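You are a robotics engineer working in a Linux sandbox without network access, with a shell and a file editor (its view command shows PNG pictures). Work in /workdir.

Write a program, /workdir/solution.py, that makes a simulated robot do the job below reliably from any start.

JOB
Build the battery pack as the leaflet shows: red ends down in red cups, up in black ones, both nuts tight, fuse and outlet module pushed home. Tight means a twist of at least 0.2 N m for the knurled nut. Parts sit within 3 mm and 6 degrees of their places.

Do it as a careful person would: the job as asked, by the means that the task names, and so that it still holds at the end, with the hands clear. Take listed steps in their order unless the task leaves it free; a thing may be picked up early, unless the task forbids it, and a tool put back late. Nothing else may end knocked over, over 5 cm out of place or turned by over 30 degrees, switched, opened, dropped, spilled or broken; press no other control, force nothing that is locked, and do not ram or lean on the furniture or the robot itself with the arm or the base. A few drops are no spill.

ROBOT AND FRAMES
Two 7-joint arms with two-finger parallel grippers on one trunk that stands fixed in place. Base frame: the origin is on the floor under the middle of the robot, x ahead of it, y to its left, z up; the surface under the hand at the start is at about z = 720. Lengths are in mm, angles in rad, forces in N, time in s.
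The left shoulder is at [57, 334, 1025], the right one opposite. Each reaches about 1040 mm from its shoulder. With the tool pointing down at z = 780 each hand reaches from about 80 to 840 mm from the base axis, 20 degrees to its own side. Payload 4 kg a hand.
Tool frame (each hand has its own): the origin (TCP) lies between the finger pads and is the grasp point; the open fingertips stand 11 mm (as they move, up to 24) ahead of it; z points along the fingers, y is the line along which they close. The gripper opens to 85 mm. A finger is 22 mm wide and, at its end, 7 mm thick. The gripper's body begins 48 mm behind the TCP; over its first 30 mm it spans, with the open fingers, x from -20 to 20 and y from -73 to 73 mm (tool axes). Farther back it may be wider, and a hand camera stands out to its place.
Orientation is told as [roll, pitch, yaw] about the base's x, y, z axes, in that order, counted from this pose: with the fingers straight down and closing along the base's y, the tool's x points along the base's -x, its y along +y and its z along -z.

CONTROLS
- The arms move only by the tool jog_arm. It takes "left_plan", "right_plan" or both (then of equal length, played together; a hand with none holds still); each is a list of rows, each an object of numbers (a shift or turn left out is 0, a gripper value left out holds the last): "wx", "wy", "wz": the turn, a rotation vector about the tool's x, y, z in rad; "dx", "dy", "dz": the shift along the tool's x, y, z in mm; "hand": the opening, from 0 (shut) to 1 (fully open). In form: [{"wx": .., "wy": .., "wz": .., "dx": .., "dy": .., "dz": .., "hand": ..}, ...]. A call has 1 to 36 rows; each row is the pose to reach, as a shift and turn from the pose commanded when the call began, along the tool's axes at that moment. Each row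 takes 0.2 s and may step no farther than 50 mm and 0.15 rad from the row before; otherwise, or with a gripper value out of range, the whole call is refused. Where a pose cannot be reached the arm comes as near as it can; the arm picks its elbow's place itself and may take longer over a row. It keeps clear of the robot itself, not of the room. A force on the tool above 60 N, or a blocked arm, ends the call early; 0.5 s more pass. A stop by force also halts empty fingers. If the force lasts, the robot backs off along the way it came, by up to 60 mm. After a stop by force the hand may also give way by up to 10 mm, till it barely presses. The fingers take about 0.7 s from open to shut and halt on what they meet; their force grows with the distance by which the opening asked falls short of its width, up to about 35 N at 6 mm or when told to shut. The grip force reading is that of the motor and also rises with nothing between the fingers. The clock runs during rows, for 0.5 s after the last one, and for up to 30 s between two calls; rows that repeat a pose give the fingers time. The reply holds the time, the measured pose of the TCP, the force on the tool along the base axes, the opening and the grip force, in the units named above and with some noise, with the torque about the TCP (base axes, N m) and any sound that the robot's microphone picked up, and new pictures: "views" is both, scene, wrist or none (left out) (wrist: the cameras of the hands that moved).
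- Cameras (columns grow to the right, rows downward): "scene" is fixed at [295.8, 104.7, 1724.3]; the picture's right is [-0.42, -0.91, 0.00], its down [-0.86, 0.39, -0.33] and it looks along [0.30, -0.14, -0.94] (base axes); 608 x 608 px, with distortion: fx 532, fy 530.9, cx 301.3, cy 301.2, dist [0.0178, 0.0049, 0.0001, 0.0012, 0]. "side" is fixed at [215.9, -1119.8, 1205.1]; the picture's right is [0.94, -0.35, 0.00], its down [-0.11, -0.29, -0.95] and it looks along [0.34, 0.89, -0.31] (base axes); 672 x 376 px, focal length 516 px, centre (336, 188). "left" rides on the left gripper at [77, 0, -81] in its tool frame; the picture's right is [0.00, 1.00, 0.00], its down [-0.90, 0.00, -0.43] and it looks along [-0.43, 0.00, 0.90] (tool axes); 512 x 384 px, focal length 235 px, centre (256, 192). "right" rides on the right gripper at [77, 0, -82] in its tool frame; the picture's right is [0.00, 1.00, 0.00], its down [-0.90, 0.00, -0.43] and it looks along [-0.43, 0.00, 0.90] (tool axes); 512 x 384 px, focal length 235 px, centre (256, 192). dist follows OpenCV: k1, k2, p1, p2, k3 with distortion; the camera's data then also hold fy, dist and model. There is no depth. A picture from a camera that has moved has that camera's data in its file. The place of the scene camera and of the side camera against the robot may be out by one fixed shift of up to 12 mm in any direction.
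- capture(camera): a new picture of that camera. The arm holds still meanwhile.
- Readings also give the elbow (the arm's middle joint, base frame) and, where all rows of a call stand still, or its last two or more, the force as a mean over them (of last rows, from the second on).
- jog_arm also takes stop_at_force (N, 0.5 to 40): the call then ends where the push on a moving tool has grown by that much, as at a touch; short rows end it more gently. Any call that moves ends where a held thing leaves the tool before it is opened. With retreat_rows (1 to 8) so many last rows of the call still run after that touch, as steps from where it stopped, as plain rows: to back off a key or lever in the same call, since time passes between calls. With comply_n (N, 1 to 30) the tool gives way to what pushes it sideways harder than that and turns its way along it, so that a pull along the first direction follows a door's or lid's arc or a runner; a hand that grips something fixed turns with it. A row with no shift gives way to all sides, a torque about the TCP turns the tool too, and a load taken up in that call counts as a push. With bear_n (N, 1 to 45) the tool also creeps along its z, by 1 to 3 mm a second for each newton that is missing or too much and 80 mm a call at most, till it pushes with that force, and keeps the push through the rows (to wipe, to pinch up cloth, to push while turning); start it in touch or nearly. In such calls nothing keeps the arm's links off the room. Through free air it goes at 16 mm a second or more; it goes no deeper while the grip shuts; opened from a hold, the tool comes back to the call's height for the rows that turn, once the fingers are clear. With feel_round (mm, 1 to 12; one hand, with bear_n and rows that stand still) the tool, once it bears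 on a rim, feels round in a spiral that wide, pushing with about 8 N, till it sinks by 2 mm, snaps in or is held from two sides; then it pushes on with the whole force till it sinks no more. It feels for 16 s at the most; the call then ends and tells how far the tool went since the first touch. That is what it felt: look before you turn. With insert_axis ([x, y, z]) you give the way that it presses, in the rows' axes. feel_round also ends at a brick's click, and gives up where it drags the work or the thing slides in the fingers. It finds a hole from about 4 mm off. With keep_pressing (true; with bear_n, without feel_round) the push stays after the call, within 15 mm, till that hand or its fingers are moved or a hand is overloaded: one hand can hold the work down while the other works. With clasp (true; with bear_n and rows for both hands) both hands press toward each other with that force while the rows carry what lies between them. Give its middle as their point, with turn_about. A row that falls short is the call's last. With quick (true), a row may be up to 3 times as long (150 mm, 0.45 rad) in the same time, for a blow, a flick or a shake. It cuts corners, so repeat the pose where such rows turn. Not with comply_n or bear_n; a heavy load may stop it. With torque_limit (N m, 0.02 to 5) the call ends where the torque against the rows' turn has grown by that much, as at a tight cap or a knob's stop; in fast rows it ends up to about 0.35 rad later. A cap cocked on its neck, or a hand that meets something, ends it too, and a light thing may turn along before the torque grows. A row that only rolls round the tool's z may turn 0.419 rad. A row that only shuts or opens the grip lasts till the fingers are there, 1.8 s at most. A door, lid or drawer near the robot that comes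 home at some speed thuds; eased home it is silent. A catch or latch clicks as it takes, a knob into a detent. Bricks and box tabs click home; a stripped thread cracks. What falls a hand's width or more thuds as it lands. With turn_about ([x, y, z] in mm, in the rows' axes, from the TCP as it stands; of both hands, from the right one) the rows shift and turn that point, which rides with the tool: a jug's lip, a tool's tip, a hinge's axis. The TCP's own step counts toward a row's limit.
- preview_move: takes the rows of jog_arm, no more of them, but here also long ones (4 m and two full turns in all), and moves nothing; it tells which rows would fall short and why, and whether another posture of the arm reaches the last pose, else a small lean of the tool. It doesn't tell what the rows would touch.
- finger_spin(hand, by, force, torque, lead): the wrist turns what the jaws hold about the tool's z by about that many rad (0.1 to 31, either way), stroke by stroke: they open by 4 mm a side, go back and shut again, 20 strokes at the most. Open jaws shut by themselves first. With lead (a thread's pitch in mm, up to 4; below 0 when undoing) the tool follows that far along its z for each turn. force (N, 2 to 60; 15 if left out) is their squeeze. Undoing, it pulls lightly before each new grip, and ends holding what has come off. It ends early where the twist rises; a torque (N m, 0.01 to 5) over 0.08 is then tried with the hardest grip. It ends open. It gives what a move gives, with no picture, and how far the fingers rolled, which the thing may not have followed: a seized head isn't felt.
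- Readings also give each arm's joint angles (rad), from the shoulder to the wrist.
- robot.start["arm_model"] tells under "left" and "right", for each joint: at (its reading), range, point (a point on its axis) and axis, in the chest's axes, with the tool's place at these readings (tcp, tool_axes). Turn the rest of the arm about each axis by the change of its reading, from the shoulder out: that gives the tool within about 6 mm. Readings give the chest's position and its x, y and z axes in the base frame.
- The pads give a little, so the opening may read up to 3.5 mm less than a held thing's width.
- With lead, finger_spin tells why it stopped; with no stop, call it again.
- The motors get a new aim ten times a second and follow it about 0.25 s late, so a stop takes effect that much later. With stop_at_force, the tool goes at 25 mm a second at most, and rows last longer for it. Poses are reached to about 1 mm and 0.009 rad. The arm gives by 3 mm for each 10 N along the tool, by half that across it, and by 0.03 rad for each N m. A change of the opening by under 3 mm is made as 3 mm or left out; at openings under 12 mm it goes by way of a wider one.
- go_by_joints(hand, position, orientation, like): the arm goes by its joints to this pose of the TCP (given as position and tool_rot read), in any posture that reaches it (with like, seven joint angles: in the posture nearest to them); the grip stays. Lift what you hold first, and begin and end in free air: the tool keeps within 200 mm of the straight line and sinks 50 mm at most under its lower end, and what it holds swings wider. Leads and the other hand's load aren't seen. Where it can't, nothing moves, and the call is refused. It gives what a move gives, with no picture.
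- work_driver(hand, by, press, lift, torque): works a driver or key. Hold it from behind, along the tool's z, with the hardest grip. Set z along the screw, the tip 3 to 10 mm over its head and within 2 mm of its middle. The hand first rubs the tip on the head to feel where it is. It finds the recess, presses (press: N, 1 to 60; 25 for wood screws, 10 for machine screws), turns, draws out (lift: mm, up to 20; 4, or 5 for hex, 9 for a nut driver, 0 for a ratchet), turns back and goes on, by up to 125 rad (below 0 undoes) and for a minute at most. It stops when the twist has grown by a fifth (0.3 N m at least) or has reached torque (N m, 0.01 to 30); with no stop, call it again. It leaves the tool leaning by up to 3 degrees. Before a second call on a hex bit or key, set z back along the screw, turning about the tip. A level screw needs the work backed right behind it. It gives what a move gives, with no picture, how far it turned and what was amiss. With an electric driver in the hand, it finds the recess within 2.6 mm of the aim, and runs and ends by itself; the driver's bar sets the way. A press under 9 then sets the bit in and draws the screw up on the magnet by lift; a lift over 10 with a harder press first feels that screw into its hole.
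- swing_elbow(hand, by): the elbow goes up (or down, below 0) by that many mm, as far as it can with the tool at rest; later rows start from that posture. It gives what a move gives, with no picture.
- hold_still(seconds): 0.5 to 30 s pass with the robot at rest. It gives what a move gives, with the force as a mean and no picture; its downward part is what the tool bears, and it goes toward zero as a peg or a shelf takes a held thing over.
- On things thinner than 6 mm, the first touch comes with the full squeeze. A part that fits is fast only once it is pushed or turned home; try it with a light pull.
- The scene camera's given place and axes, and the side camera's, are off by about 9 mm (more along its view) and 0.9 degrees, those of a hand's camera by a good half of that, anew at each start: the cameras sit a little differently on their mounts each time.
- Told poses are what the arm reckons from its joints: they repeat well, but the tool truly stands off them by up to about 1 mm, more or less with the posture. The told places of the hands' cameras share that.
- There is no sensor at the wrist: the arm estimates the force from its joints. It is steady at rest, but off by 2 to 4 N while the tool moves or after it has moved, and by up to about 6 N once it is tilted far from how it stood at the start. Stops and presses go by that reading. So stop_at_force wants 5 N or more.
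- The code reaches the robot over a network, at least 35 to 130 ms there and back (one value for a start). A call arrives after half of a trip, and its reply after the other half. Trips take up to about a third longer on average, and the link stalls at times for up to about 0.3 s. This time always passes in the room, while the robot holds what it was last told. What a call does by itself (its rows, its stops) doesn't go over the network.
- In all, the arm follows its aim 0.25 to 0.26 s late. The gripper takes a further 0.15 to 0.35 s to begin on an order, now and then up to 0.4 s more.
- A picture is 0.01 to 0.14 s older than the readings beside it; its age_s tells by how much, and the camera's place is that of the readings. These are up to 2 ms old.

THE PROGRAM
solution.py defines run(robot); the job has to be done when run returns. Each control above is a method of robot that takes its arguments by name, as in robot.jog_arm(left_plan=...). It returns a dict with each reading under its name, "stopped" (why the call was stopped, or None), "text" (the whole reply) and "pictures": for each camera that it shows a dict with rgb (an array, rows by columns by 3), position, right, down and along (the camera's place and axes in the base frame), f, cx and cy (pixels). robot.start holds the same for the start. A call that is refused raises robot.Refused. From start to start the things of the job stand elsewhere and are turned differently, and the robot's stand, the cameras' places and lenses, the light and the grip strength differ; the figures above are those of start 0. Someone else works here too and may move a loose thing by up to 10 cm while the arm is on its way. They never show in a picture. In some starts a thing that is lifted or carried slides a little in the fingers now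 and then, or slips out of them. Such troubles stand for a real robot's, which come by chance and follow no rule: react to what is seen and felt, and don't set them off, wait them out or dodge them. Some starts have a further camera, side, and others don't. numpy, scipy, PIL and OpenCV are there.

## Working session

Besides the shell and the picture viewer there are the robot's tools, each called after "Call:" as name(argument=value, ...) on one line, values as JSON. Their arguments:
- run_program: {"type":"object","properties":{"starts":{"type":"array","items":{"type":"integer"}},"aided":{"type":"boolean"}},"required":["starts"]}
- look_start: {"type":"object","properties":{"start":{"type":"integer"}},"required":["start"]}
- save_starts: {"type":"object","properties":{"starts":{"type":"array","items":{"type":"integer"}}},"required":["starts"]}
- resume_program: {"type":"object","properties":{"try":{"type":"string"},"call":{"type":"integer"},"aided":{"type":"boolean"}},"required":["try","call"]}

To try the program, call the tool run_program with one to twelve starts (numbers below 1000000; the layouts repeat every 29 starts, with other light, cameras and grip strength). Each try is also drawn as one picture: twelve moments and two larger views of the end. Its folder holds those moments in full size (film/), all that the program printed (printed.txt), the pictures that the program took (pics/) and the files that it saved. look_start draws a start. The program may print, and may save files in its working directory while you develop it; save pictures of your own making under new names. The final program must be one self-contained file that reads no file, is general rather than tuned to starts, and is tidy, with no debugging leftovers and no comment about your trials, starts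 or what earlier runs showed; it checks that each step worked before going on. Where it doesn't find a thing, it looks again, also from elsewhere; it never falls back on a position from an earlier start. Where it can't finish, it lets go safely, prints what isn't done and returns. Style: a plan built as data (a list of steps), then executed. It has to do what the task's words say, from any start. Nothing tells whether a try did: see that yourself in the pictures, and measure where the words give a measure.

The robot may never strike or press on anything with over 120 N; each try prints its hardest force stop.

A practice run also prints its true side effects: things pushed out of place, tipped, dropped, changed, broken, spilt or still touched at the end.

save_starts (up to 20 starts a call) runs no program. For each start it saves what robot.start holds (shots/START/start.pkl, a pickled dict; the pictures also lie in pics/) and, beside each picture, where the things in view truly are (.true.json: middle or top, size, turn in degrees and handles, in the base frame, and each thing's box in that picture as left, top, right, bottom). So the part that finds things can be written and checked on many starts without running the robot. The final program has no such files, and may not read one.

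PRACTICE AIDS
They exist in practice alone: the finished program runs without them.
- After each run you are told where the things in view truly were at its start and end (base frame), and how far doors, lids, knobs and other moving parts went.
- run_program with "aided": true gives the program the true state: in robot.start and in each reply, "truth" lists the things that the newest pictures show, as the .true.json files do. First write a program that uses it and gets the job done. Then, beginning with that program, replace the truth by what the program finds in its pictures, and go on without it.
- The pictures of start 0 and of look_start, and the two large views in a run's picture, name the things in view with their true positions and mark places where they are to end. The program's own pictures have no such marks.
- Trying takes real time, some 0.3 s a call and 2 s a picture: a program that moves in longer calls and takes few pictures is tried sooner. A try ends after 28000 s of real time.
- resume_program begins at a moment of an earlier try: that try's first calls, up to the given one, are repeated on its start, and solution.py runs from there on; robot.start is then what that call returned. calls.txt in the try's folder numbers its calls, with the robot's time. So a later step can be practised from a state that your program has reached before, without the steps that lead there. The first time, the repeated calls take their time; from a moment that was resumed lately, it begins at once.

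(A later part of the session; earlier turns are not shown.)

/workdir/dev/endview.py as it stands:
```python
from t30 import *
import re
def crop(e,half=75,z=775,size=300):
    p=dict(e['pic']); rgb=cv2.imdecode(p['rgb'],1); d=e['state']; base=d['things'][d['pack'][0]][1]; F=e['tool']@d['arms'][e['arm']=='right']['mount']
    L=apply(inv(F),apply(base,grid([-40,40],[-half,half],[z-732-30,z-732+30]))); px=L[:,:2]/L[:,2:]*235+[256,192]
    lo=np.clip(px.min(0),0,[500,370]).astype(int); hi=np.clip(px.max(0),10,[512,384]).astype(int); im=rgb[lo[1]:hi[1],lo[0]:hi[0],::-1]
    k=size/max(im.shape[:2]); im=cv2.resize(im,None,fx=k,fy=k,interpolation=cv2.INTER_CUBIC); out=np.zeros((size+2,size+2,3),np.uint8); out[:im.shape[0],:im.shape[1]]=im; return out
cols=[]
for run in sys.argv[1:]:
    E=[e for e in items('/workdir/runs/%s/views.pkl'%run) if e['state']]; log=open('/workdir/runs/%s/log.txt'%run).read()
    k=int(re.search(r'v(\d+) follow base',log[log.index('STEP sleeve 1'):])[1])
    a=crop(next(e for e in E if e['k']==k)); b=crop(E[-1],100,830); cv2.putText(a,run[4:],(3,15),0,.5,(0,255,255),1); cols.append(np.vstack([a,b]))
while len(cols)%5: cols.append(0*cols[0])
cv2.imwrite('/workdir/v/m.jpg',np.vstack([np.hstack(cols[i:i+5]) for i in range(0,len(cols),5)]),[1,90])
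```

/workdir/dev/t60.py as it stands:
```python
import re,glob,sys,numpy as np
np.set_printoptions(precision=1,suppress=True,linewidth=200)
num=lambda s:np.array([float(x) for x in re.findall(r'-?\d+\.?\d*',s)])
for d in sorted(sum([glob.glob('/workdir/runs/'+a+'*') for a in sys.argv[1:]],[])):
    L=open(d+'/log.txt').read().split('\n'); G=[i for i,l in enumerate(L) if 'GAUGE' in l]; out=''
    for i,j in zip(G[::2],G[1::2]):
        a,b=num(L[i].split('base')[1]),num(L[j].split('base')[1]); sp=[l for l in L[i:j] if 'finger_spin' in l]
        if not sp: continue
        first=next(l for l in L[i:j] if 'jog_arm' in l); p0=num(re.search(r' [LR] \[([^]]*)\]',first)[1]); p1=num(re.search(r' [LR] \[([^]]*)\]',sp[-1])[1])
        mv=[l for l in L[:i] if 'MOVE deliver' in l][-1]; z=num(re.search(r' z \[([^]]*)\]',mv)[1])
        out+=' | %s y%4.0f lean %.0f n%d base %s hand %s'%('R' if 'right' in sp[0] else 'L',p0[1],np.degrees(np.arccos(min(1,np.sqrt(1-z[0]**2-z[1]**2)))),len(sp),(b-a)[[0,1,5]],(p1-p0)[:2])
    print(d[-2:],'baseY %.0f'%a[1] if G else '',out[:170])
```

Call:
run_program(starts=[90,91,92,93,94,95,96,97,98,99,100,101])

```text
start 90: the program ran to its end; ended at 1062 s after 511 calls; force stops 0; side effects: none; picture: runs/026_start90/film.png
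truly, at the start (base frame, mm): lithium cell middle [656.0, 180.0, 764.0], turned -65.0 degrees; lithium cell middle [864.0, 74.0, 729.0], turned 89.0 degrees; lithium cell middle [637.0, 144.0, 764.0], turned 5.0 degrees; lithium cell middle [637.0, -46.0, 764.0], turned -92.0 degrees; lithium cell middle [630.0, 58.0, 764.0], turned -161.0 degrees; lithium cell middle [741.0, 195.0, 764.0], turned -122.0 degrees; lithium cell middle [556.0, 251.0, 764.0], turned -39.0 degrees; lithium cell middle [845.0, -205.0, 752.0], turned 54.0 degrees; spacer sleeve middle [744.0, 62.0, 760.0], turned -58.0 degrees; spacer sleeve middle [615.0, 94.0, 760.0], turned 140.0 degrees; cell holder middle [550.0, -10.0, 750.0], turned -90.0 degrees; red link middle [718.0, -271.0, 737.0], turned 75.0 degrees; blue link middle [751.0, -371.0, 737.0], turned 79.0 degrees; black link middle [770.0, -440.0, 737.0], turned -90.0 degrees; protection board middle [670.0, -400.0, 752.0], turned -90.0 degrees; knurled nut middle [821.0, -314.0, 739.0], turned -10.0 degrees
truly, at the end (base frame, mm): lithium cell middle [702.0, -126.0, 773.0], turned 126.0 degrees; lithium cell middle [703.0, -180.0, 773.0], turned 56.0 degrees; lithium cell middle [702.0, -153.0, 773.0], turned -54.0 degrees; lithium cell middle [738.0, -100.0, 773.0], turned -32.0 degrees; lithium cell middle [702.0, -99.0, 773.0], turned 154.0 degrees; lithium cell middle [738.0, -126.0, 773.0], turned -164.0 degrees; lithium cell middle [738.0, -180.0, 773.0], turned 98.0 degrees; lithium cell middle [738.0, -153.0, 773.0], turned 84.0 degrees; spacer sleeve middle [720.0, -62.0, 769.0], turned -103.0 degrees; spacer sleeve middle [720.0, -217.0, 769.0], turned 126.0 degrees; cell holder middle [721.0, -139.0, 806.0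], turned -90.0 degrees; red link middle [721.0, -99.0, 811.0], turned 90.0 degrees; blue link middle [721.0, -139.0, 811.0], turned 90.0 degrees; black link middle [721.0, -180.0, 811.0], turned 90.0 degrees; protection board middle [721.0, -139.0, 828.0], turned -90.0 degrees; knurled nut middle [720.0, -218.0, 829.0], turned -12.0 degrees
nut 2: the nut may have slid in the fingers
END t1062 calls 511

start 91: the program ran to its end; ended at 1197 s after 550 calls; force stops 0; side effects: none; picture: runs/026_start91/film.png
truly, at the start (base frame, mm): lithium cell middle [629.0, 290.0, 764.0], turned 81.0 degrees; lithium cell middle [503.0, 188.0, 764.0], turned -132.0 degrees; lithium cell middle [809.0, 122.0, 764.0], turned 0.0 degrees; lithium cell middle [614.0, -92.0, 764.0], turned 45.0 degrees; lithium cell middle [866.0, 239.0, 729.0], turned -87.0 degrees; lithium cell middle [580.0, 209.0, 764.0], turned -87.0 degrees; lithium cell middle [651.0, 179.0, 764.0], turned -133.0 degrees; lithium cell middle [824.0, -4.0, 764.0], turned -18.0 degrees; spacer sleeve middle [497.0, 128.0, 760.0], turned 66.0 degrees; spacer sleeve middle [643.0, 112.0, 760.0], turned -68.0 degrees; cell holder middle [550.0, 40.0, 750.0], turned -90.0 degrees; red link middle [736.0, -227.0, 737.0], turned -152.0 degrees; blue link middle [770.0, -320.0, 737.0], turned -90.0 degrees; black link middle [770.0, -390.0, 737.0], turned -90.0 degrees; protection board middle [670.0, -350.0, 752.0], turned -90.0 degrees; knurled nut middle [564.0, -223.0, 739.0], turned -2.0 degrees
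truly, at the end (base frame, mm): lithium cell middle [737.0, -77.0, 773.0], turned -7.0 degrees; lithium cell middle [737.0, -131.0, 773.0], turned -154.0 degrees; lithium cell middle [737.0, -104.0, 773.0], turned -46.0 degrees; lithium cell middle [738.0, -50.0, 773.0], turned 91.0 degrees; lithium cell middle [700.0, -131.0, 773.0], turned -124.0 degrees; lithium cell middle [701.0, -77.0, 773.0], turned 146.0 degrees; lithium cell middle [701.0, -104.0, 773.0], turned -148.0 degrees; lithium cell middle [702.0, -49.0, 773.0], turned -18.0 degrees; spacer sleeve middle [719.0, -168.0, 769.0], turned 50.0 degrees; spacer sleeve middle [720.0, -12.0, 769.0], turned -114.0 degrees; cell holder middle [719.0, -90.0, 806.0], turned -91.0 degrees; red link middle [720.0, -50.0, 811.0], turned -91.0 degrees; blue link middle [719.0, -90.0, 811.0], turned -91.0 degrees; black link middle [718.0, -131.0, 811.0], turned 90.0 degrees; protection board middle [719.0, -90.0, 828.0], turned -91.0 degrees; knurled nut middle [720.0, -12.0, 829.0], turned -17.0 degrees
END t1197 calls 550

start 92: the program ran to its end; ended at 1052 s after 514 calls; force stops 0; side effects: none; picture: runs/026_start92/film.png
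truly, at the start (base frame, mm): lithium cell middle [748.0, 160.0, 764.0], turned -33.0 degrees; lithium cell middle [813.0, 151.0, 764.0], turned -21.0 degrees; lithium cell middle [828.0, 220.0, 764.0], turned 148.0 degrees; lithium cell middle [789.0, -201.0, 764.0], turned 38.0 degrees; lithium cell middle [702.0, 292.0, 729.0], turned 180.0 degrees; lithium cell middle [527.0, 232.0, 764.0], turned -78.0 degrees; lithium cell middle [651.0, 88.0, 764.0], turned -168.0 degrees; lithium cell middle [629.0, 2.0, 764.0], turned -44.0 degrees; spacer sleeve middle [613.0, 234.0, 760.0], turned -74.0 degrees; spacer sleeve middle [492.0, -91.0, 760.0], turned 17.0 degrees; cell holder middle [550.0, -10.0, 750.0], turned -90.0 degrees; red link middle [599.0, -230.0, 737.0], turned 2.0 degrees; blue link middle [770.0, -370.0, 737.0], turned -90.0 degrees; black link middle [770.0, -440.0, 737.0], turned -90.0 degrees; protection board middle [670.0, -400.0, 752.0], turned -90.0 degrees; knurled nut middle [511.0, -477.0, 739.0], turned 35.0 degrees
truly, at the end (base frame, mm): lithium cell middle [702.0, -153.0, 773.0], turned -78.0 degrees; lithium cell middle [737.0, -126.0, 773.0], turned 96.0 degrees; lithium cell middle [702.0, -180.0, 773.0], turned 152.0 degrees; lithium cell middle [702.0, -99.0, 773.0], turned 54.0 degrees; lithium cell middle [737.0, -180.0, 773.0], turned 4.0 degrees; lithium cell middle [701.0, -127.0, 773.0], turned 19.0 degrees; lithium cell middle [738.0, -153.0, 773.0], turned 162.0 degrees; lithium cell middle [737.0, -99.0, 773.0], turned 16.0 degrees; spacer sleeve middle [720.0, -217.0, 769.0], turned -110.0 degrees; spacer sleeve middle [719.0, -62.0, 769.0], turned 61.0 degrees; cell holder middle [720.0, -140.0, 806.0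], turned -90.0 degrees; red link middle [720.0, -99.0, 811.0], turned 90.0 degrees; blue link middle [720.0, -139.0, 811.0], turned 91.0 degrees; black link middle [720.0, -180.0, 811.0], turned 90.0 degrees; protection board middle [720.0, -140.0, 828.0], turned -90.0 degrees; knurled nut middle [720.0, -218.0, 829.0], turned 37.0 degrees
cell 4, red end down: the cell may have slid in the fingers
fuse: the fuse may have slid in the fingers
END t1052 calls 514

start 93: the program ran to its end; ended at 1010 s after 480 calls; force stops 0; side effects: none; picture: runs/026_start93/film.png
truly, at the start (base frame, mm): lithium cell middle [862.0, 21.0, 735.0], turned 135.0 degrees; lithium cell middle [844.0, 117.0, 752.0], turned 7.0 degrees; lithium cell middle [655.0, 99.0, 764.0], turned -30.0 degrees; lithium cell middle [825.0, -168.0, 764.0], turned -58.0 degrees; lithium cell middle [542.0, 59.0, 764.0], turned 98.0 degrees; lithium cell middle [658.0, 178.0, 764.0], turned 118.0 degrees; lithium cell middle [585.0, 179.0, 764.0], turned -53.0 degrees; lithium cell middle [863.0, -205.0, 752.0], turned -171.0 degrees; spacer sleeve middle [541.0, 207.0, 760.0], turned 73.0 degrees; spacer sleeve middle [659.0, 33.0, 760.0], turned -8.0 degrees; cell holder middle [550.0, -60.0, 750.0], turned -90.0 degrees; red link middle [630.0, -270.0, 737.0], turned 42.0 degrees; blue link middle [770.0, -420.0, 737.0], turned -90.0 degrees; black link middle [590.0, -386.0, 737.0], turned 21.0 degrees; protection board middle [670.0, -450.0, 752.0], turned -90.0 degrees; knurled nut middle [550.0, -220.0, 739.0], turned -90.0 degrees
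truly, at the end (base frame, mm): lithium cell middle [702.0, -230.0, 773.0], turned 148.0 degrees; lithium cell middle [738.0, -177.0, 773.0], turned 69.0 degrees; lithium cell middle [739.0, -204.0, 773.0], turned -119.0 degrees; lithium cell middle [703.0, -150.0, 773.0], turned -58.0 degrees; lithium cell middle [738.0, -150.0, 773.0], turned 115.0 degrees; lithium cell middle [739.0, -231.0, 773.0], turned -44.0 degrees; lithium cell middle [703.0, -177.0, 773.0], turned 67.0 degrees; lithium cell middle [703.0, -204.0, 773.0], turned -171.0 degrees; spacer sleeve middle [721.0, -268.0, 769.0], turned 43.0 degrees; spacer sleeve middle [720.0, -113.0, 769.0], turned 22.0 degrees; cell holder middle [720.0, -190.0, 806.0], turned -90.0 degrees; red link middle [720.0, -149.0, 811.0], turned 90.0 degrees; blue link middle [720.0, -190.0, 811.0], turned 90.0 degrees; black link middle [721.0, -230.0, 811.0], turned 90.0 degrees; protection board middle [720.0, -190.0, 828.0], turned -89.0 degrees; knurled nut middle [720.0, -112.0, 829.0], turned -131.0 degrees
END t1010 calls 480

start 94: the program ran to its end; ended at 1254 s after 600 calls; force stops 0; side effects: none; picture: runs/026_start94/film.png
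truly, at the start (base frame, mm): lithium cell middle [740.0, 278.0, 764.0], turned -141.0 degrees; lithium cell middle [501.0, 294.0, 764.0], turned -26.0 degrees; lithium cell middle [633.0, 346.0, 764.0], turned 66.0 degrees; lithium cell middle [820.0, 0.0, 764.0], turned -39.0 degrees; lithium cell middle [716.0, 393.0, 729.0], turned -1.0 degrees; lithium cell middle [680.0, 173.0, 764.0], turned 57.0 degrees; lithium cell middle [552.0, 259.0, 764.0], turned 104.0 degrees; lithium cell middle [869.0, 136.0, 752.0], turned 77.0 degrees; spacer sleeve middle [572.0, 211.0, 760.0], turned -64.0 degrees; spacer sleeve middle [825.0, 292.0, 760.0], turned 38.0 degrees; cell holder middle [550.0, 90.0, 750.0], turned -90.0 degrees; red link middle [766.0, -171.0, 737.0], turned -108.0 degrees; blue link middle [770.0, -270.0, 737.0], turned -90.0 degrees; black link middle [763.0, -332.0, 737.0], turned 99.0 degrees; protection board middle [670.0, -300.0, 752.0], turned -90.0 degrees; knurled nut middle [512.0, -65.0, 739.0], turned -11.0 degrees
truly, at the end (base frame, mm): lithium cell middle [737.0, -53.0, 773.0], turned 171.0 degrees; lithium cell middle [702.0, -53.0, 773.0], turned -71.0 degrees; lithium cell middle [701.0, 1.0, 773.0], turned 96.0 degrees; lithium cell middle [738.0, -80.0, 773.0], turned 69.0 degrees; lithium cell middle [738.0, -27.0, 773.0], turned 86.0 degrees; lithium cell middle [738.0, 1.0, 773.0], turned 42.0 degrees; lithium cell middle [701.0, -27.0, 773.0], turned -43.0 degrees; lithium cell middle [702.0, -80.0, 773.0], turned 43.0 degrees; spacer sleeve middle [720.0, 38.0, 769.0], turned -108.0 degrees; spacer sleeve middle [719.0, -117.0, 769.0], turned 24.0 degrees; cell holder middle [719.0, -39.0, 806.0], turned -90.0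 degrees; red link middle [719.0, 1.0, 811.0], turned -90.0 degrees; blue link middle [720.0, -39.0, 811.0], turned -90.0 degrees; black link middle [719.0, -79.0, 811.0], turned -90.0 degrees; protection board middle [719.0, -39.0, 828.0], turned -90.0 degrees; knurled nut middle [719.0, 38.0, 829.0], turned 24.0 degrees
cell 5, red end up: the part slipped out of the fingers
cell 8, red end down: the cell may have slid in the fingers
red link: the red link may have slid in the fingers
nut 1: the nut may have slid in the fingers
END t1254 calls 600

start 95: the program ran to its end; ended at 1239 s after 593 calls; force stops 0; side effects: none; picture: runs/026_start95/film.png
truly, at the start (base frame, mm): lithium cell middle [622.0, 203.0, 764.0], turned -68.0 degrees; lithium cell middle [733.0, 260.0, 764.0], turned 120.0 degrees; lithium cell middle [660.0, 320.0, 752.0], turned 72.0 degrees; lithium cell middle [786.0, 11.0, 764.0], turned -43.0 degrees; lithium cell middle [510.0, 258.0, 764.0], turned -163.0 degrees; lithium cell middle [655.0, 279.0, 764.0], turned -174.0 degrees; lithium cell middle [673.0, 242.0, 764.0], turned 166.0 degrees; lithium cell middle [638.0, -91.0, 764.0], turned 83.0 degrees; spacer sleeve middle [695.0, 345.0, 727.0], turned -6.0 degrees; spacer sleeve middle [553.0, 219.0, 760.0], turned 135.0 degrees; cell holder middle [550.0, 40.0, 750.0], turned -90.0 degrees; red link middle [770.0, -250.0, 737.0], turned -90.0 degrees; blue link middle [760.0, -353.0, 737.0], turned 89.0 degrees; black link middle [617.0, -204.0, 737.0], turned -56.0 degrees; protection board middle [670.0, -350.0, 752.0], turned -90.0 degrees; knurled nut middle [511.0, -296.0, 739.0], turned 33.0 degrees
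truly, at the end (base frame, mm): lithium cell middle [738.0, -104.0, 773.0], turned -113.0 degrees; lithium cell middle [702.0, -103.0, 773.0], turned 90.0 degrees; lithium cell middle [702.0, -77.0, 773.0], turned 17.0 degrees; lithium cell middle [702.0, -49.0, 773.0], turned -43.0 degrees; lithium cell middle [701.0, -131.0, 773.0], turned -78.0 degrees; lithium cell middle [738.0, -77.0, 773.0], turned -67.0 degrees; lithium cell middle [738.0, -131.0, 773.0], turned -92.0 degrees; lithium cell middle [738.0, -50.0, 773.0], turned 128.0 degrees; spacer sleeve middle [721.0, -13.0, 769.0], turned 93.0 degrees; cell holder middle [720.0, -90.0, 806.0], turned -91.0 degrees; red link middle [720.0, -49.0, 811.0], turned -91.0 degrees; blue link middle [720.0, -90.0, 811.0], turned -91.0 degrees; black link middle [720.0, -130.0, 811.0], turned 89.0 degrees; protection board middle [720.0, -90.0, 828.0], turned -91.0 degrees; knurled nut middle [719.0, -168.0, 829.0], turned 22.0 degrees; knurled nut middle [721.0, -12.0, 829.0], turned 133.0 degrees
fuse: the fuse may have slid in the fingers
END t1238 calls 593

start 96: the program ran to its end; ended at 1054 s after 503 calls; force stops 0; side effects: none; picture: runs/026_start96/film.png
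truly, at the start (base frame, mm): lithium cell middle [817.0, 119.0, 764.0], turned -34.0 degrees; lithium cell middle [662.0, 116.0, 764.0], turned -26.0 degrees; lithium cell middle [659.0, 226.0, 764.0], turned -53.0 degrees; lithium cell middle [846.0, 9.0, 752.0], turned -61.0 degrees; lithium cell middle [780.0, 120.0, 764.0], turned 93.0 degrees; lithium cell middle [500.0, 200.0, 764.0], turned -143.0 degrees; lithium cell middle [750.0, 154.0, 764.0], turned -6.0 degrees; lithium cell middle [875.0, -199.0, 752.0], turned 36.0 degrees; spacer sleeve middle [492.0, 25.0, 760.0], turned 67.0 degrees; spacer sleeve middle [597.0, 243.0, 760.0], turned 143.0 degrees; cell holder middle [550.0, -10.0, 750.0], turned -90.0 degrees; red link middle [770.0, -300.0, 737.0], turned -90.0 degrees; blue link middle [770.0, -370.0, 737.0], turned -90.0 degrees; black link middle [770.0, -440.0, 737.0], turned -90.0 degrees; protection board middle [670.0, -400.0, 752.0], turned -90.0 degrees; knurled nut middle [550.0, -170.0, 739.0], turned -90.0 degrees
truly, at the end (base frame, mm): lithium cell middle [738.0, -126.0, 773.0], turned 109.0 degrees; lithium cell middle [738.0, -100.0, 773.0], turned -26.0 degrees; lithium cell middle [702.0, -127.0, 773.0], turned 143.0 degrees; lithium cell middle [702.0, -153.0, 773.0], turned -77.0 degrees; lithium cell middle [738.0, -181.0, 773.0], turned -18.0 degrees; lithium cell middle [739.0, -153.0, 773.0], turned -173.0 degrees; lithium cell middle [702.0, -181.0, 773.0], turned -55.0 degrees; lithium cell middle [702.0, -100.0, 773.0], turned 35.0 degrees; spacer sleeve middle [721.0, -62.0, 769.0], turned 98.0 degrees; spacer sleeve middle [720.0, -218.0, 769.0], turned 98.0 degrees; cell holder middle [721.0, -140.0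, 806.0], turned -90.0 degrees; red link middle [720.0, -99.0, 811.0], turned -90.0 degrees; blue link middle [721.0, -139.0, 811.0], turned 90.0 degrees; black link middle [721.0, -180.0, 811.0], turned 90.0 degrees; protection board middle [721.0, -139.0, 828.0], turned -90.0 degrees; knurled nut middle [720.0, -62.0, 829.0], turned -121.0 degrees
fuse: the fuse may have slid in the fingers
END t1054 calls 503

start 97: the program ran to its end; ended at 1082 s after 511 calls; force stops 0; side effects: none; picture: runs/026_start97/film.png
truly, at the start (base frame, mm): lithium cell middle [645.0, 351.0, 764.0], turned -141.0 degrees; lithium cell middle [871.0, 251.0, 729.0], turned -90.0 degrees; lithium cell middle [654.0, 158.0, 764.0], turned -119.0 degrees; lithium cell middle [802.0, -72.0, 764.0], turned -19.0 degrees; lithium cell middle [515.0, 392.0, 729.0], turned 179.0 degrees; lithium cell middle [518.0, 208.0, 764.0], turned -8.0 degrees; lithium cell middle [740.0, 339.0, 764.0], turned 72.0 degrees; lithium cell middle [636.0, 108.0, 764.0], turned -23.0 degrees; spacer sleeve middle [531.0, 307.0, 760.0], turned -95.0 degrees; spacer sleeve middle [754.0, 299.0, 760.0], turned 1.0 degrees; cell holder middle [550.0, 90.0, 750.0], turned -90.0 degrees; red link middle [578.0, -265.0, 737.0], turned 111.0 degrees; blue link middle [770.0, -270.0, 737.0], turned -90.0 degrees; black link middle [770.0, -340.0, 737.0], turned -90.0 degrees; protection board middle [670.0, -300.0, 752.0], turned -90.0 degrees; knurled nut middle [607.0, -119.0, 739.0], turned 1.0 degrees
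truly, at the end (base frame, mm): lithium cell middle [697.0, -26.0, 773.0], turned -156.0 degrees; lithium cell middle [700.0, -80.0, 773.0], turned -46.0 degrees; lithium cell middle [696.0, 1.0, 773.0], turned -70.0 degrees; lithium cell middle [731.0, 3.0, 773.0], turned 43.0 degrees; lithium cell middle [736.0, -78.0, 773.0], turned 44.0 degrees; lithium cell middle [699.0, -53.0, 773.0], turned -18.0 degrees; lithium cell middle [734.0, -51.0, 773.0], turned 30.0 degrees; lithium cell middle [733.0, -24.0, 773.0], turned 101.0 degrees; spacer sleeve middle [712.0, 40.0, 769.0], turned -152.0 degrees; spacer sleeve middle [719.0, -116.0, 769.0], turned -33.0 degrees; cell holder middle [716.0, -38.0, 806.0], turned -87.0 degrees; red link middle [714.0, 3.0, 811.0], turned 93.0 degrees; blue link middle [717.0, -38.0, 811.0], turned -87.0 degrees; black link middle [718.0, -78.0, 811.0], turned 93.0 degrees; protection board middle [716.0, -38.0, 828.0], turned -87.0 degrees; knurled nut middle [712.0, 39.0, 829.0], turned -11.0 degrees
END t1082 calls 511

start 98: the program ran to its end; ended at 1020 s after 497 calls; force stops 0; side effects: none; picture: runs/026_start98/film.png
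truly, at the start (base frame, mm): lithium cell middle [609.0, 137.0, 764.0], turned 61.0 degrees; lithium cell middle [744.0, 116.0, 764.0], turned -29.0 degrees; lithium cell middle [724.0, 200.0, 764.0], turned 63.0 degrees; lithium cell middle [804.0, -179.0, 764.0], turned -172.0 degrees; lithium cell middle [822.0, 168.0, 764.0], turned 160.0 degrees; lithium cell middle [616.0, 175.0, 764.0], turned -129.0 degrees; lithium cell middle [668.0, 127.0, 764.0], turned -110.0 degrees; lithium cell middle [657.0, -168.0, 764.0], turned -6.0 degrees; spacer sleeve middle [824.0, 79.0, 760.0], turned 135.0 degrees; spacer sleeve middle [493.0, -67.0, 760.0], turned 29.0 degrees; cell holder middle [550.0, -10.0, 750.0], turned -90.0 degrees; red link middle [770.0, -300.0, 737.0], turned -90.0 degrees; blue link middle [608.0, -242.0, 737.0], turned 129.0 degrees; black link middle [784.0, -366.0, 737.0], turned 128.0 degrees; protection board middle [670.0, -400.0, 752.0], turned -90.0 degrees; knurled nut middle [550.0, -170.0, 739.0], turned -90.0 degrees
truly, at the end (base frame, mm): lithium cell middle [738.0, -153.0, 773.0], turned 16.0 degrees; lithium cell middle [702.0, -180.0, 773.0], turned 119.0 degrees; lithium cell middle [738.0, -180.0, 773.0], turned 12.0 degrees; lithium cell middle [702.0, -99.0, 773.0], turned -157.0 degrees; lithium cell middle [738.0, -126.0, 773.0], turned -85.0 degrees; lithium cell middle [702.0, -126.0, 773.0], turned -171.0 degrees; lithium cell middle [701.0, -153.0, 773.0], turned -170.0 degrees; lithium cell middle [738.0, -100.0, 773.0], turned 53.0 degrees; spacer sleeve middle [720.0, -218.0, 769.0], turned 161.0 degrees; spacer sleeve middle [719.0, -62.0, 769.0], turned 73.0 degrees; cell holder middle [720.0, -140.0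, 806.0], turned -90.0 degrees; red link middle [720.0, -100.0, 811.0], turned 90.0 degrees; blue link middle [720.0, -140.0, 811.0], turned -90.0 degrees; black link middle [720.0, -181.0, 811.0], turned -90.0 degrees; protection board middle [720.0, -141.0, 828.0], turned -90.0 degrees; knurled nut middle [720.0, -218.0, 829.0], turned -121.0 degrees
red link: the red link may have slid in the fingers
END t1020 calls 497

start 99: the program ran to its end; ended at 1235 s after 560 calls; force stops 0; side effects: none; picture: runs/026_start99/film.png
truly, at the start (base frame, mm): lithium cell middle [677.0, 148.0, 764.0], turned 20.0 degrees; lithium cell middle [821.0, 169.0, 764.0], turned 51.0 degrees; lithium cell middle [679.0, 216.0, 764.0], turned 139.0 degrees; lithium cell middle [804.0, -155.0, 764.0], turned 154.0 degrees; lithium cell middle [791.0, 298.0, 764.0], turned 76.0 degrees; lithium cell middle [828.0, 267.0, 764.0], turned -12.0 degrees; lithium cell middle [509.0, 194.0, 764.0], turned -92.0 degrees; lithium cell middle [860.0, -5.0, 752.0], turned -95.0 degrees; spacer sleeve middle [718.0, 229.0, 760.0], turned -48.0 degrees; spacer sleeve middle [732.0, 126.0, 760.0], turned 67.0 degrees; cell holder middle [550.0, 40.0, 750.0], turned -90.0 degrees; red link middle [598.0, -330.0, 737.0], turned -133.0 degrees; blue link middle [775.0, -256.0, 737.0], turned -49.0 degrees; black link middle [770.0, -390.0, 737.0], turned -90.0 degrees; protection board middle [670.0, -350.0, 752.0], turned -90.0 degrees; knurled nut middle [550.0, -120.0, 739.0], turned -90.0 degrees
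truly, at the end (base frame, mm): lithium cell middle [702.0, -49.0, 773.0], turned -25.0 degrees; lithium cell middle [738.0, -130.0, 773.0], turned -141.0 degrees; lithium cell middle [737.0, -77.0, 773.0], turned -64.0 degrees; lithium cell middle [737.0, -50.0, 773.0], turned -146.0 degrees; lithium cell middle [737.0, -104.0, 773.0], turned 16.0 degrees; lithium cell middle [702.0, -76.0, 773.0], turned 72.0 degrees; lithium cell middle [702.0, -103.0, 773.0], turned -106.0 degrees; lithium cell middle [702.0, -130.0, 773.0], turned -9.0 degrees; spacer sleeve middle [720.0, -168.0, 769.0], turned -76.0 degrees; spacer sleeve middle [719.0, -11.0, 769.0], turned 22.0 degrees; cell holder middle [720.0, -90.0, 806.0], turned -90.0 degrees; red link middle [720.0, -49.0, 811.0], turned -90.0 degrees; blue link middle [721.0, -90.0, 811.0], turned 90.0 degrees; black link middle [720.0, -130.0, 811.0], turned 90.0 degrees; protection board middle [720.0, -90.0, 828.0], turned -90.0 degrees; knurled nut middle [720.0, -168.0, 829.0], turned -145.0 degrees
END t1235 calls 560

start 100: the program ran to its end; ended at 1186 s after 623 calls; force stops 0; side effects: none; picture: runs/026_start100/film.png
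truly, at the start (base frame, mm): lithium cell middle [741.0, 205.0, 764.0], turned -135.0 degrees; lithium cell middle [640.0, 385.0, 764.0], turned 58.0 degrees; lithium cell middle [806.0, 359.0, 764.0], turned -36.0 degrees; lithium cell middle [638.0, 147.0, 764.0], turned 141.0 degrees; lithium cell middle [577.0, 256.0, 764.0], turned -91.0 degrees; lithium cell middle [866.0, 311.0, 729.0], turned 88.0 degrees; lithium cell middle [729.0, 397.0, 764.0], turned 144.0 degrees; lithium cell middle [871.0, -25.0, 752.0], turned 23.0 degrees; spacer sleeve middle [532.0, 263.0, 760.0], turned 90.0 degrees; spacer sleeve middle [651.0, 282.0, 760.0], turned 113.0 degrees; cell holder middle [550.0, 140.0, 750.0], turned -90.0 degrees; red link middle [770.0, -150.0, 737.0], turned -90.0 degrees; blue link middle [770.0, -220.0, 737.0], turned -90.0 degrees; black link middle [770.0, -290.0, 737.0], turned -90.0 degrees; protection board middle [670.0, -250.0, 752.0], turned -90.0 degrees; knurled nut middle [550.0, -20.0, 739.0], turned -90.0 degrees
truly, at the end (base frame, mm): lithium cell middle [702.0, 50.0, 773.0], turned -74.0 degrees; lithium cell middle [738.0, 23.0, 773.0], turned 16.0 degrees; lithium cell middle [738.0, -4.0, 773.0], turned -66.0 degrees; lithium cell middle [738.0, 51.0, 773.0], turned 97.0 degrees; lithium cell middle [702.0, 23.0, 773.0], turned 150.0 degrees; lithium cell middle [701.0, -30.0, 773.0], turned 90.0 degrees; lithium cell middle [701.0, -3.0, 773.0], turned 115.0 degrees; lithium cell middle [737.0, -31.0, 773.0], turned -99.0 degrees; spacer sleeve middle [719.0, -68.0, 769.0], turned -77.0 degrees; spacer sleeve middle [720.0, 88.0, 769.0], turned 7.0 degrees; cell holder middle [720.0, 10.0, 806.0], turned 90.0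 degrees; red link middle [721.0, 51.0, 811.0], turned -90.0 degrees; blue link middle [720.0, 11.0, 811.0], turned -91.0 degrees; black link middle [720.0, -30.0, 811.0], turned -90.0 degrees; protection board middle [720.0, 11.0, 829.0], turned -91.0 degrees; knurled nut middle [720.0, 88.0, 829.0], turned 28.0 degrees
cell 4, red end down: the cell may have slid in the fingers
cell 8, red end down: the cell is not where it was
sleeve 1: the sleeve may have slid in the fingers
fuse: the fuse may have slid in the fingers
outlet module: the outlet may have slid in the fingers
END t1186 calls 623

start 101: the program ran to its end; ended at 1243 s after 609 calls; force stops 0; side effects: none; picture: runs/026_start101/film.png
truly, at the start (base frame, mm): lithium cell middle [672.0, 298.0, 764.0], turned -172.0 degrees; lithium cell middle [544.0, 185.0, 764.0], turned 61.0 degrees; lithium cell middle [691.0, 229.0, 764.0], turned -120.0 degrees; lithium cell middle [677.0, 46.0, 764.0], turned -47.0 degrees; lithium cell middle [792.0, 182.0, 764.0], turned 140.0 degrees; lithium cell middle [668.0, 140.0, 764.0], turned 157.0 degrees; lithium cell middle [652.0, 248.0, 764.0], turned 62.0 degrees; lithium cell middle [822.0, 4.0, 764.0], turned 66.0 degrees; spacer sleeve middle [600.0, 351.0, 727.0], turned 2.0 degrees; spacer sleeve middle [827.0, 144.0, 760.0], turned 42.0 degrees; cell holder middle [550.0, 40.0, 750.0], turned -90.0 degrees; red link middle [770.0, -250.0, 737.0], turned -90.0 degrees; blue link middle [788.0, -308.0, 737.0], turned -9.0 degrees; black link middle [770.0, -390.0, 737.0], turned -90.0 degrees; protection board middle [670.0, -350.0, 752.0], turned -90.0 degrees; knurled nut middle [550.0, -120.0, 739.0], turned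 -90.0 degrees
truly, at the end (base frame, mm): lithium cell middle [702.0, -77.0, 773.0], turned -128.0 degrees; lithium cell middle [702.0, -104.0, 773.0], turned 46.0 degrees; lithium cell middle [702.0, -131.0, 773.0], turned 59.0 degrees; lithium cell middle [738.0, -50.0, 773.0], turned -17.0 degrees; lithium cell middle [739.0, -77.0, 773.0], turned -65.0 degrees; lithium cell middle [703.0, -50.0, 773.0], turned 112.0 degrees; lithium cell middle [739.0, -131.0, 773.0], turned 13.0 degrees; lithium cell middle [739.0, -104.0, 773.0], turned 95.0 degrees; spacer sleeve middle [720.0, -169.0, 769.0], turned 35.0 degrees; spacer sleeve middle [721.0, -13.0, 769.0], turned -4.0 degrees; cell holder middle [721.0, -91.0, 806.0], turned -90.0 degrees; red link middle [721.0, -50.0, 811.0], turned -90.0 degrees; blue link middle [721.0, -90.0, 811.0], turned 90.0 degrees; black link middle [720.0, -131.0, 811.0], turned 90.0 degrees; protection board middle [721.0, -91.0, 828.0], turned -90.0 degrees; knurled nut middle [720.0, -169.0, 829.0], turned -139.0 degrees
fuse: the fuse may have slid in the fingers
END t1243 calls 609
```

```bash
cd /workdir/dev; python t60.py 026; python endview.py $(cd ../runs; ls -d 026_* | sort -t t -k3 -n | head -12); cp ../v/m.jpg ../v/end026.jpg; cd ..; grep -c feel_round runs/026_*/log.txt; grep "follow base" runs/026_start97/log.txt | awk '{print $1,$5,$7,$8,$9,$10,$11}' | tr -d '[]' | awk '{ if ($3*$3+$4*$4>0.8) print }'; grep -n "GAUGE\|STEP nut\|STEP board\|STEP fuse\|STEP holder" runs/026_start97/log.txt
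```

```text
00 baseY 11  | L y  88 lean 0 n3 base [0.1 0.6 0.1] hand [0.1 0.3] | R y -67 lean 2 n3 base [-0.7 -0.4 -0.4] hand [-0.2 -0.5]
01 baseY -89  | R y -12 lean 6 n40 base [ 0.3 -0.5 -0.5] hand [1.6 0. ] | R y-167 lean 0 n3 base [-0.3 -0.2 -0. ] hand [-0.1 -0.9]
90 baseY -139  | R y -62 lean 2 n3 base [ 0.2  0.3 -0.1] hand [-0.2  0.6] | R y-217 lean 0 n3 base [-0.6 -0.4  0.1] hand [-0.7 -0.6]
91 baseY -90  | R y -13 lean 6 n37 base [ 0.2  0.4 -0.3] hand [1.2 0.1] | R y-168 lean 0 n3 base [-0.9 -0.3  0. ] hand [-1.3 -0.7]
92 baseY -140  | R y -62 lean 2 n3 base [-0.4  0.5  0.4] hand [-1.2  0.3] | R y-218 lean 0 n3 base [-0.1 -0.1  0.1] hand [-0.8 -0.5]
93 baseY -189  | R y-112 lean 0 n3 base [0.  0.6 0.1] hand [0.  0.5] | R y-268 lean 0 n3 base [-0.  -0.2  0. ] hand [-0.8 -0.2]
94 baseY -39  | L y  38 lean 5 n18 base [0.1 0.7 0.1] hand [0.  0.3] | R y-117 lean 0 n3 base [-0.6 -0.1  0.1] hand [-0.5 -0.9]
95 baseY -90  | R y -13 lean 6 n40 base [ 0.3  0.5 -0.3] hand [ 0.9 -0.1] | R y-168 lean 0 n3 base [-0.6 -0.4  0. ] hand [-0.8 -0.7]
96 baseY -140  | R y -63 lean 2 n3 base [ 0.1  0.2 -0.2] hand [0.2 1. ] | R y-218 lean 0 n3 base [-0.9 -0.3  0.2] hand [-0.7 -0.3]
97 baseY -38  | L y  38 lean 4 n15 base [-3.8  1.3  2.6] hand [-4.9  0.4] | R y-116 lean 0 n3 base [-0.3 -0.1 -0.1] hand [-0.5 -0.3]
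98 baseY -139  | R y -63 lean 2 n3 base [0.  0.5 0. ] hand [-0.7  1.5] | R y-218 lean 0 n3 base [-0.4  0.   0.1] hand [ 0.6 -0.3]
99 baseY -89  | R y -12 lean 6 n38 base [-0.5  0.2  0.3] hand [-0.3  0.1] | R y-167 lean 0 n3 base [-0.8 -0.1  0. ] hand [-0.4 -0.2]
runs/026_start100/log.txt:0
runs/026_start101/log.txt:0
runs/026_start90/log.txt:0
runs/026_start91/log.txt:0
runs/026_start92/log.txt:1
runs/026_start93/log.txt:1
runs/026_start94/log.txt:0
runs/026_start95/log.txt:1
runs/026_start96/log.txt:1
runs/026_start97/log.txt:1
runs/026_start98/log.txt:0
runs/026_start99/log.txt:1
v65 0.48  0.22 -1.09 0. 
v70 0.69 -0.11 1.26 0.  0.19
v74 0.53 -0.35 -0.85 0.  0.24
v98 0.56  0.76 -0.73 0. 
v103 0.39 -3.84 1.35 0.  2.59
v104 0.51 -0.75 0.7 0.  0.05
324:STEP holder t385 call 259
417:STEP board t476 call 321
443:STEP nut 1 t504 call 340
468:   GAUGE 6.50 base [720.16 -39.98 732.    -0.     0.     0.15]
517:   GAUGE 0.25 base [716.32 -38.63 732.    -0.     0.     2.74]
521:STEP nut 2 t735 call 394
554:   GAUGE 6.25 base [715.99 -38.02 732.    -0.     0.     2.97]
567:   GAUGE 0.50 base [715.69 -38.1  732.    -0.     0.     2.87]
571:STEP fuse t945 call 428
```

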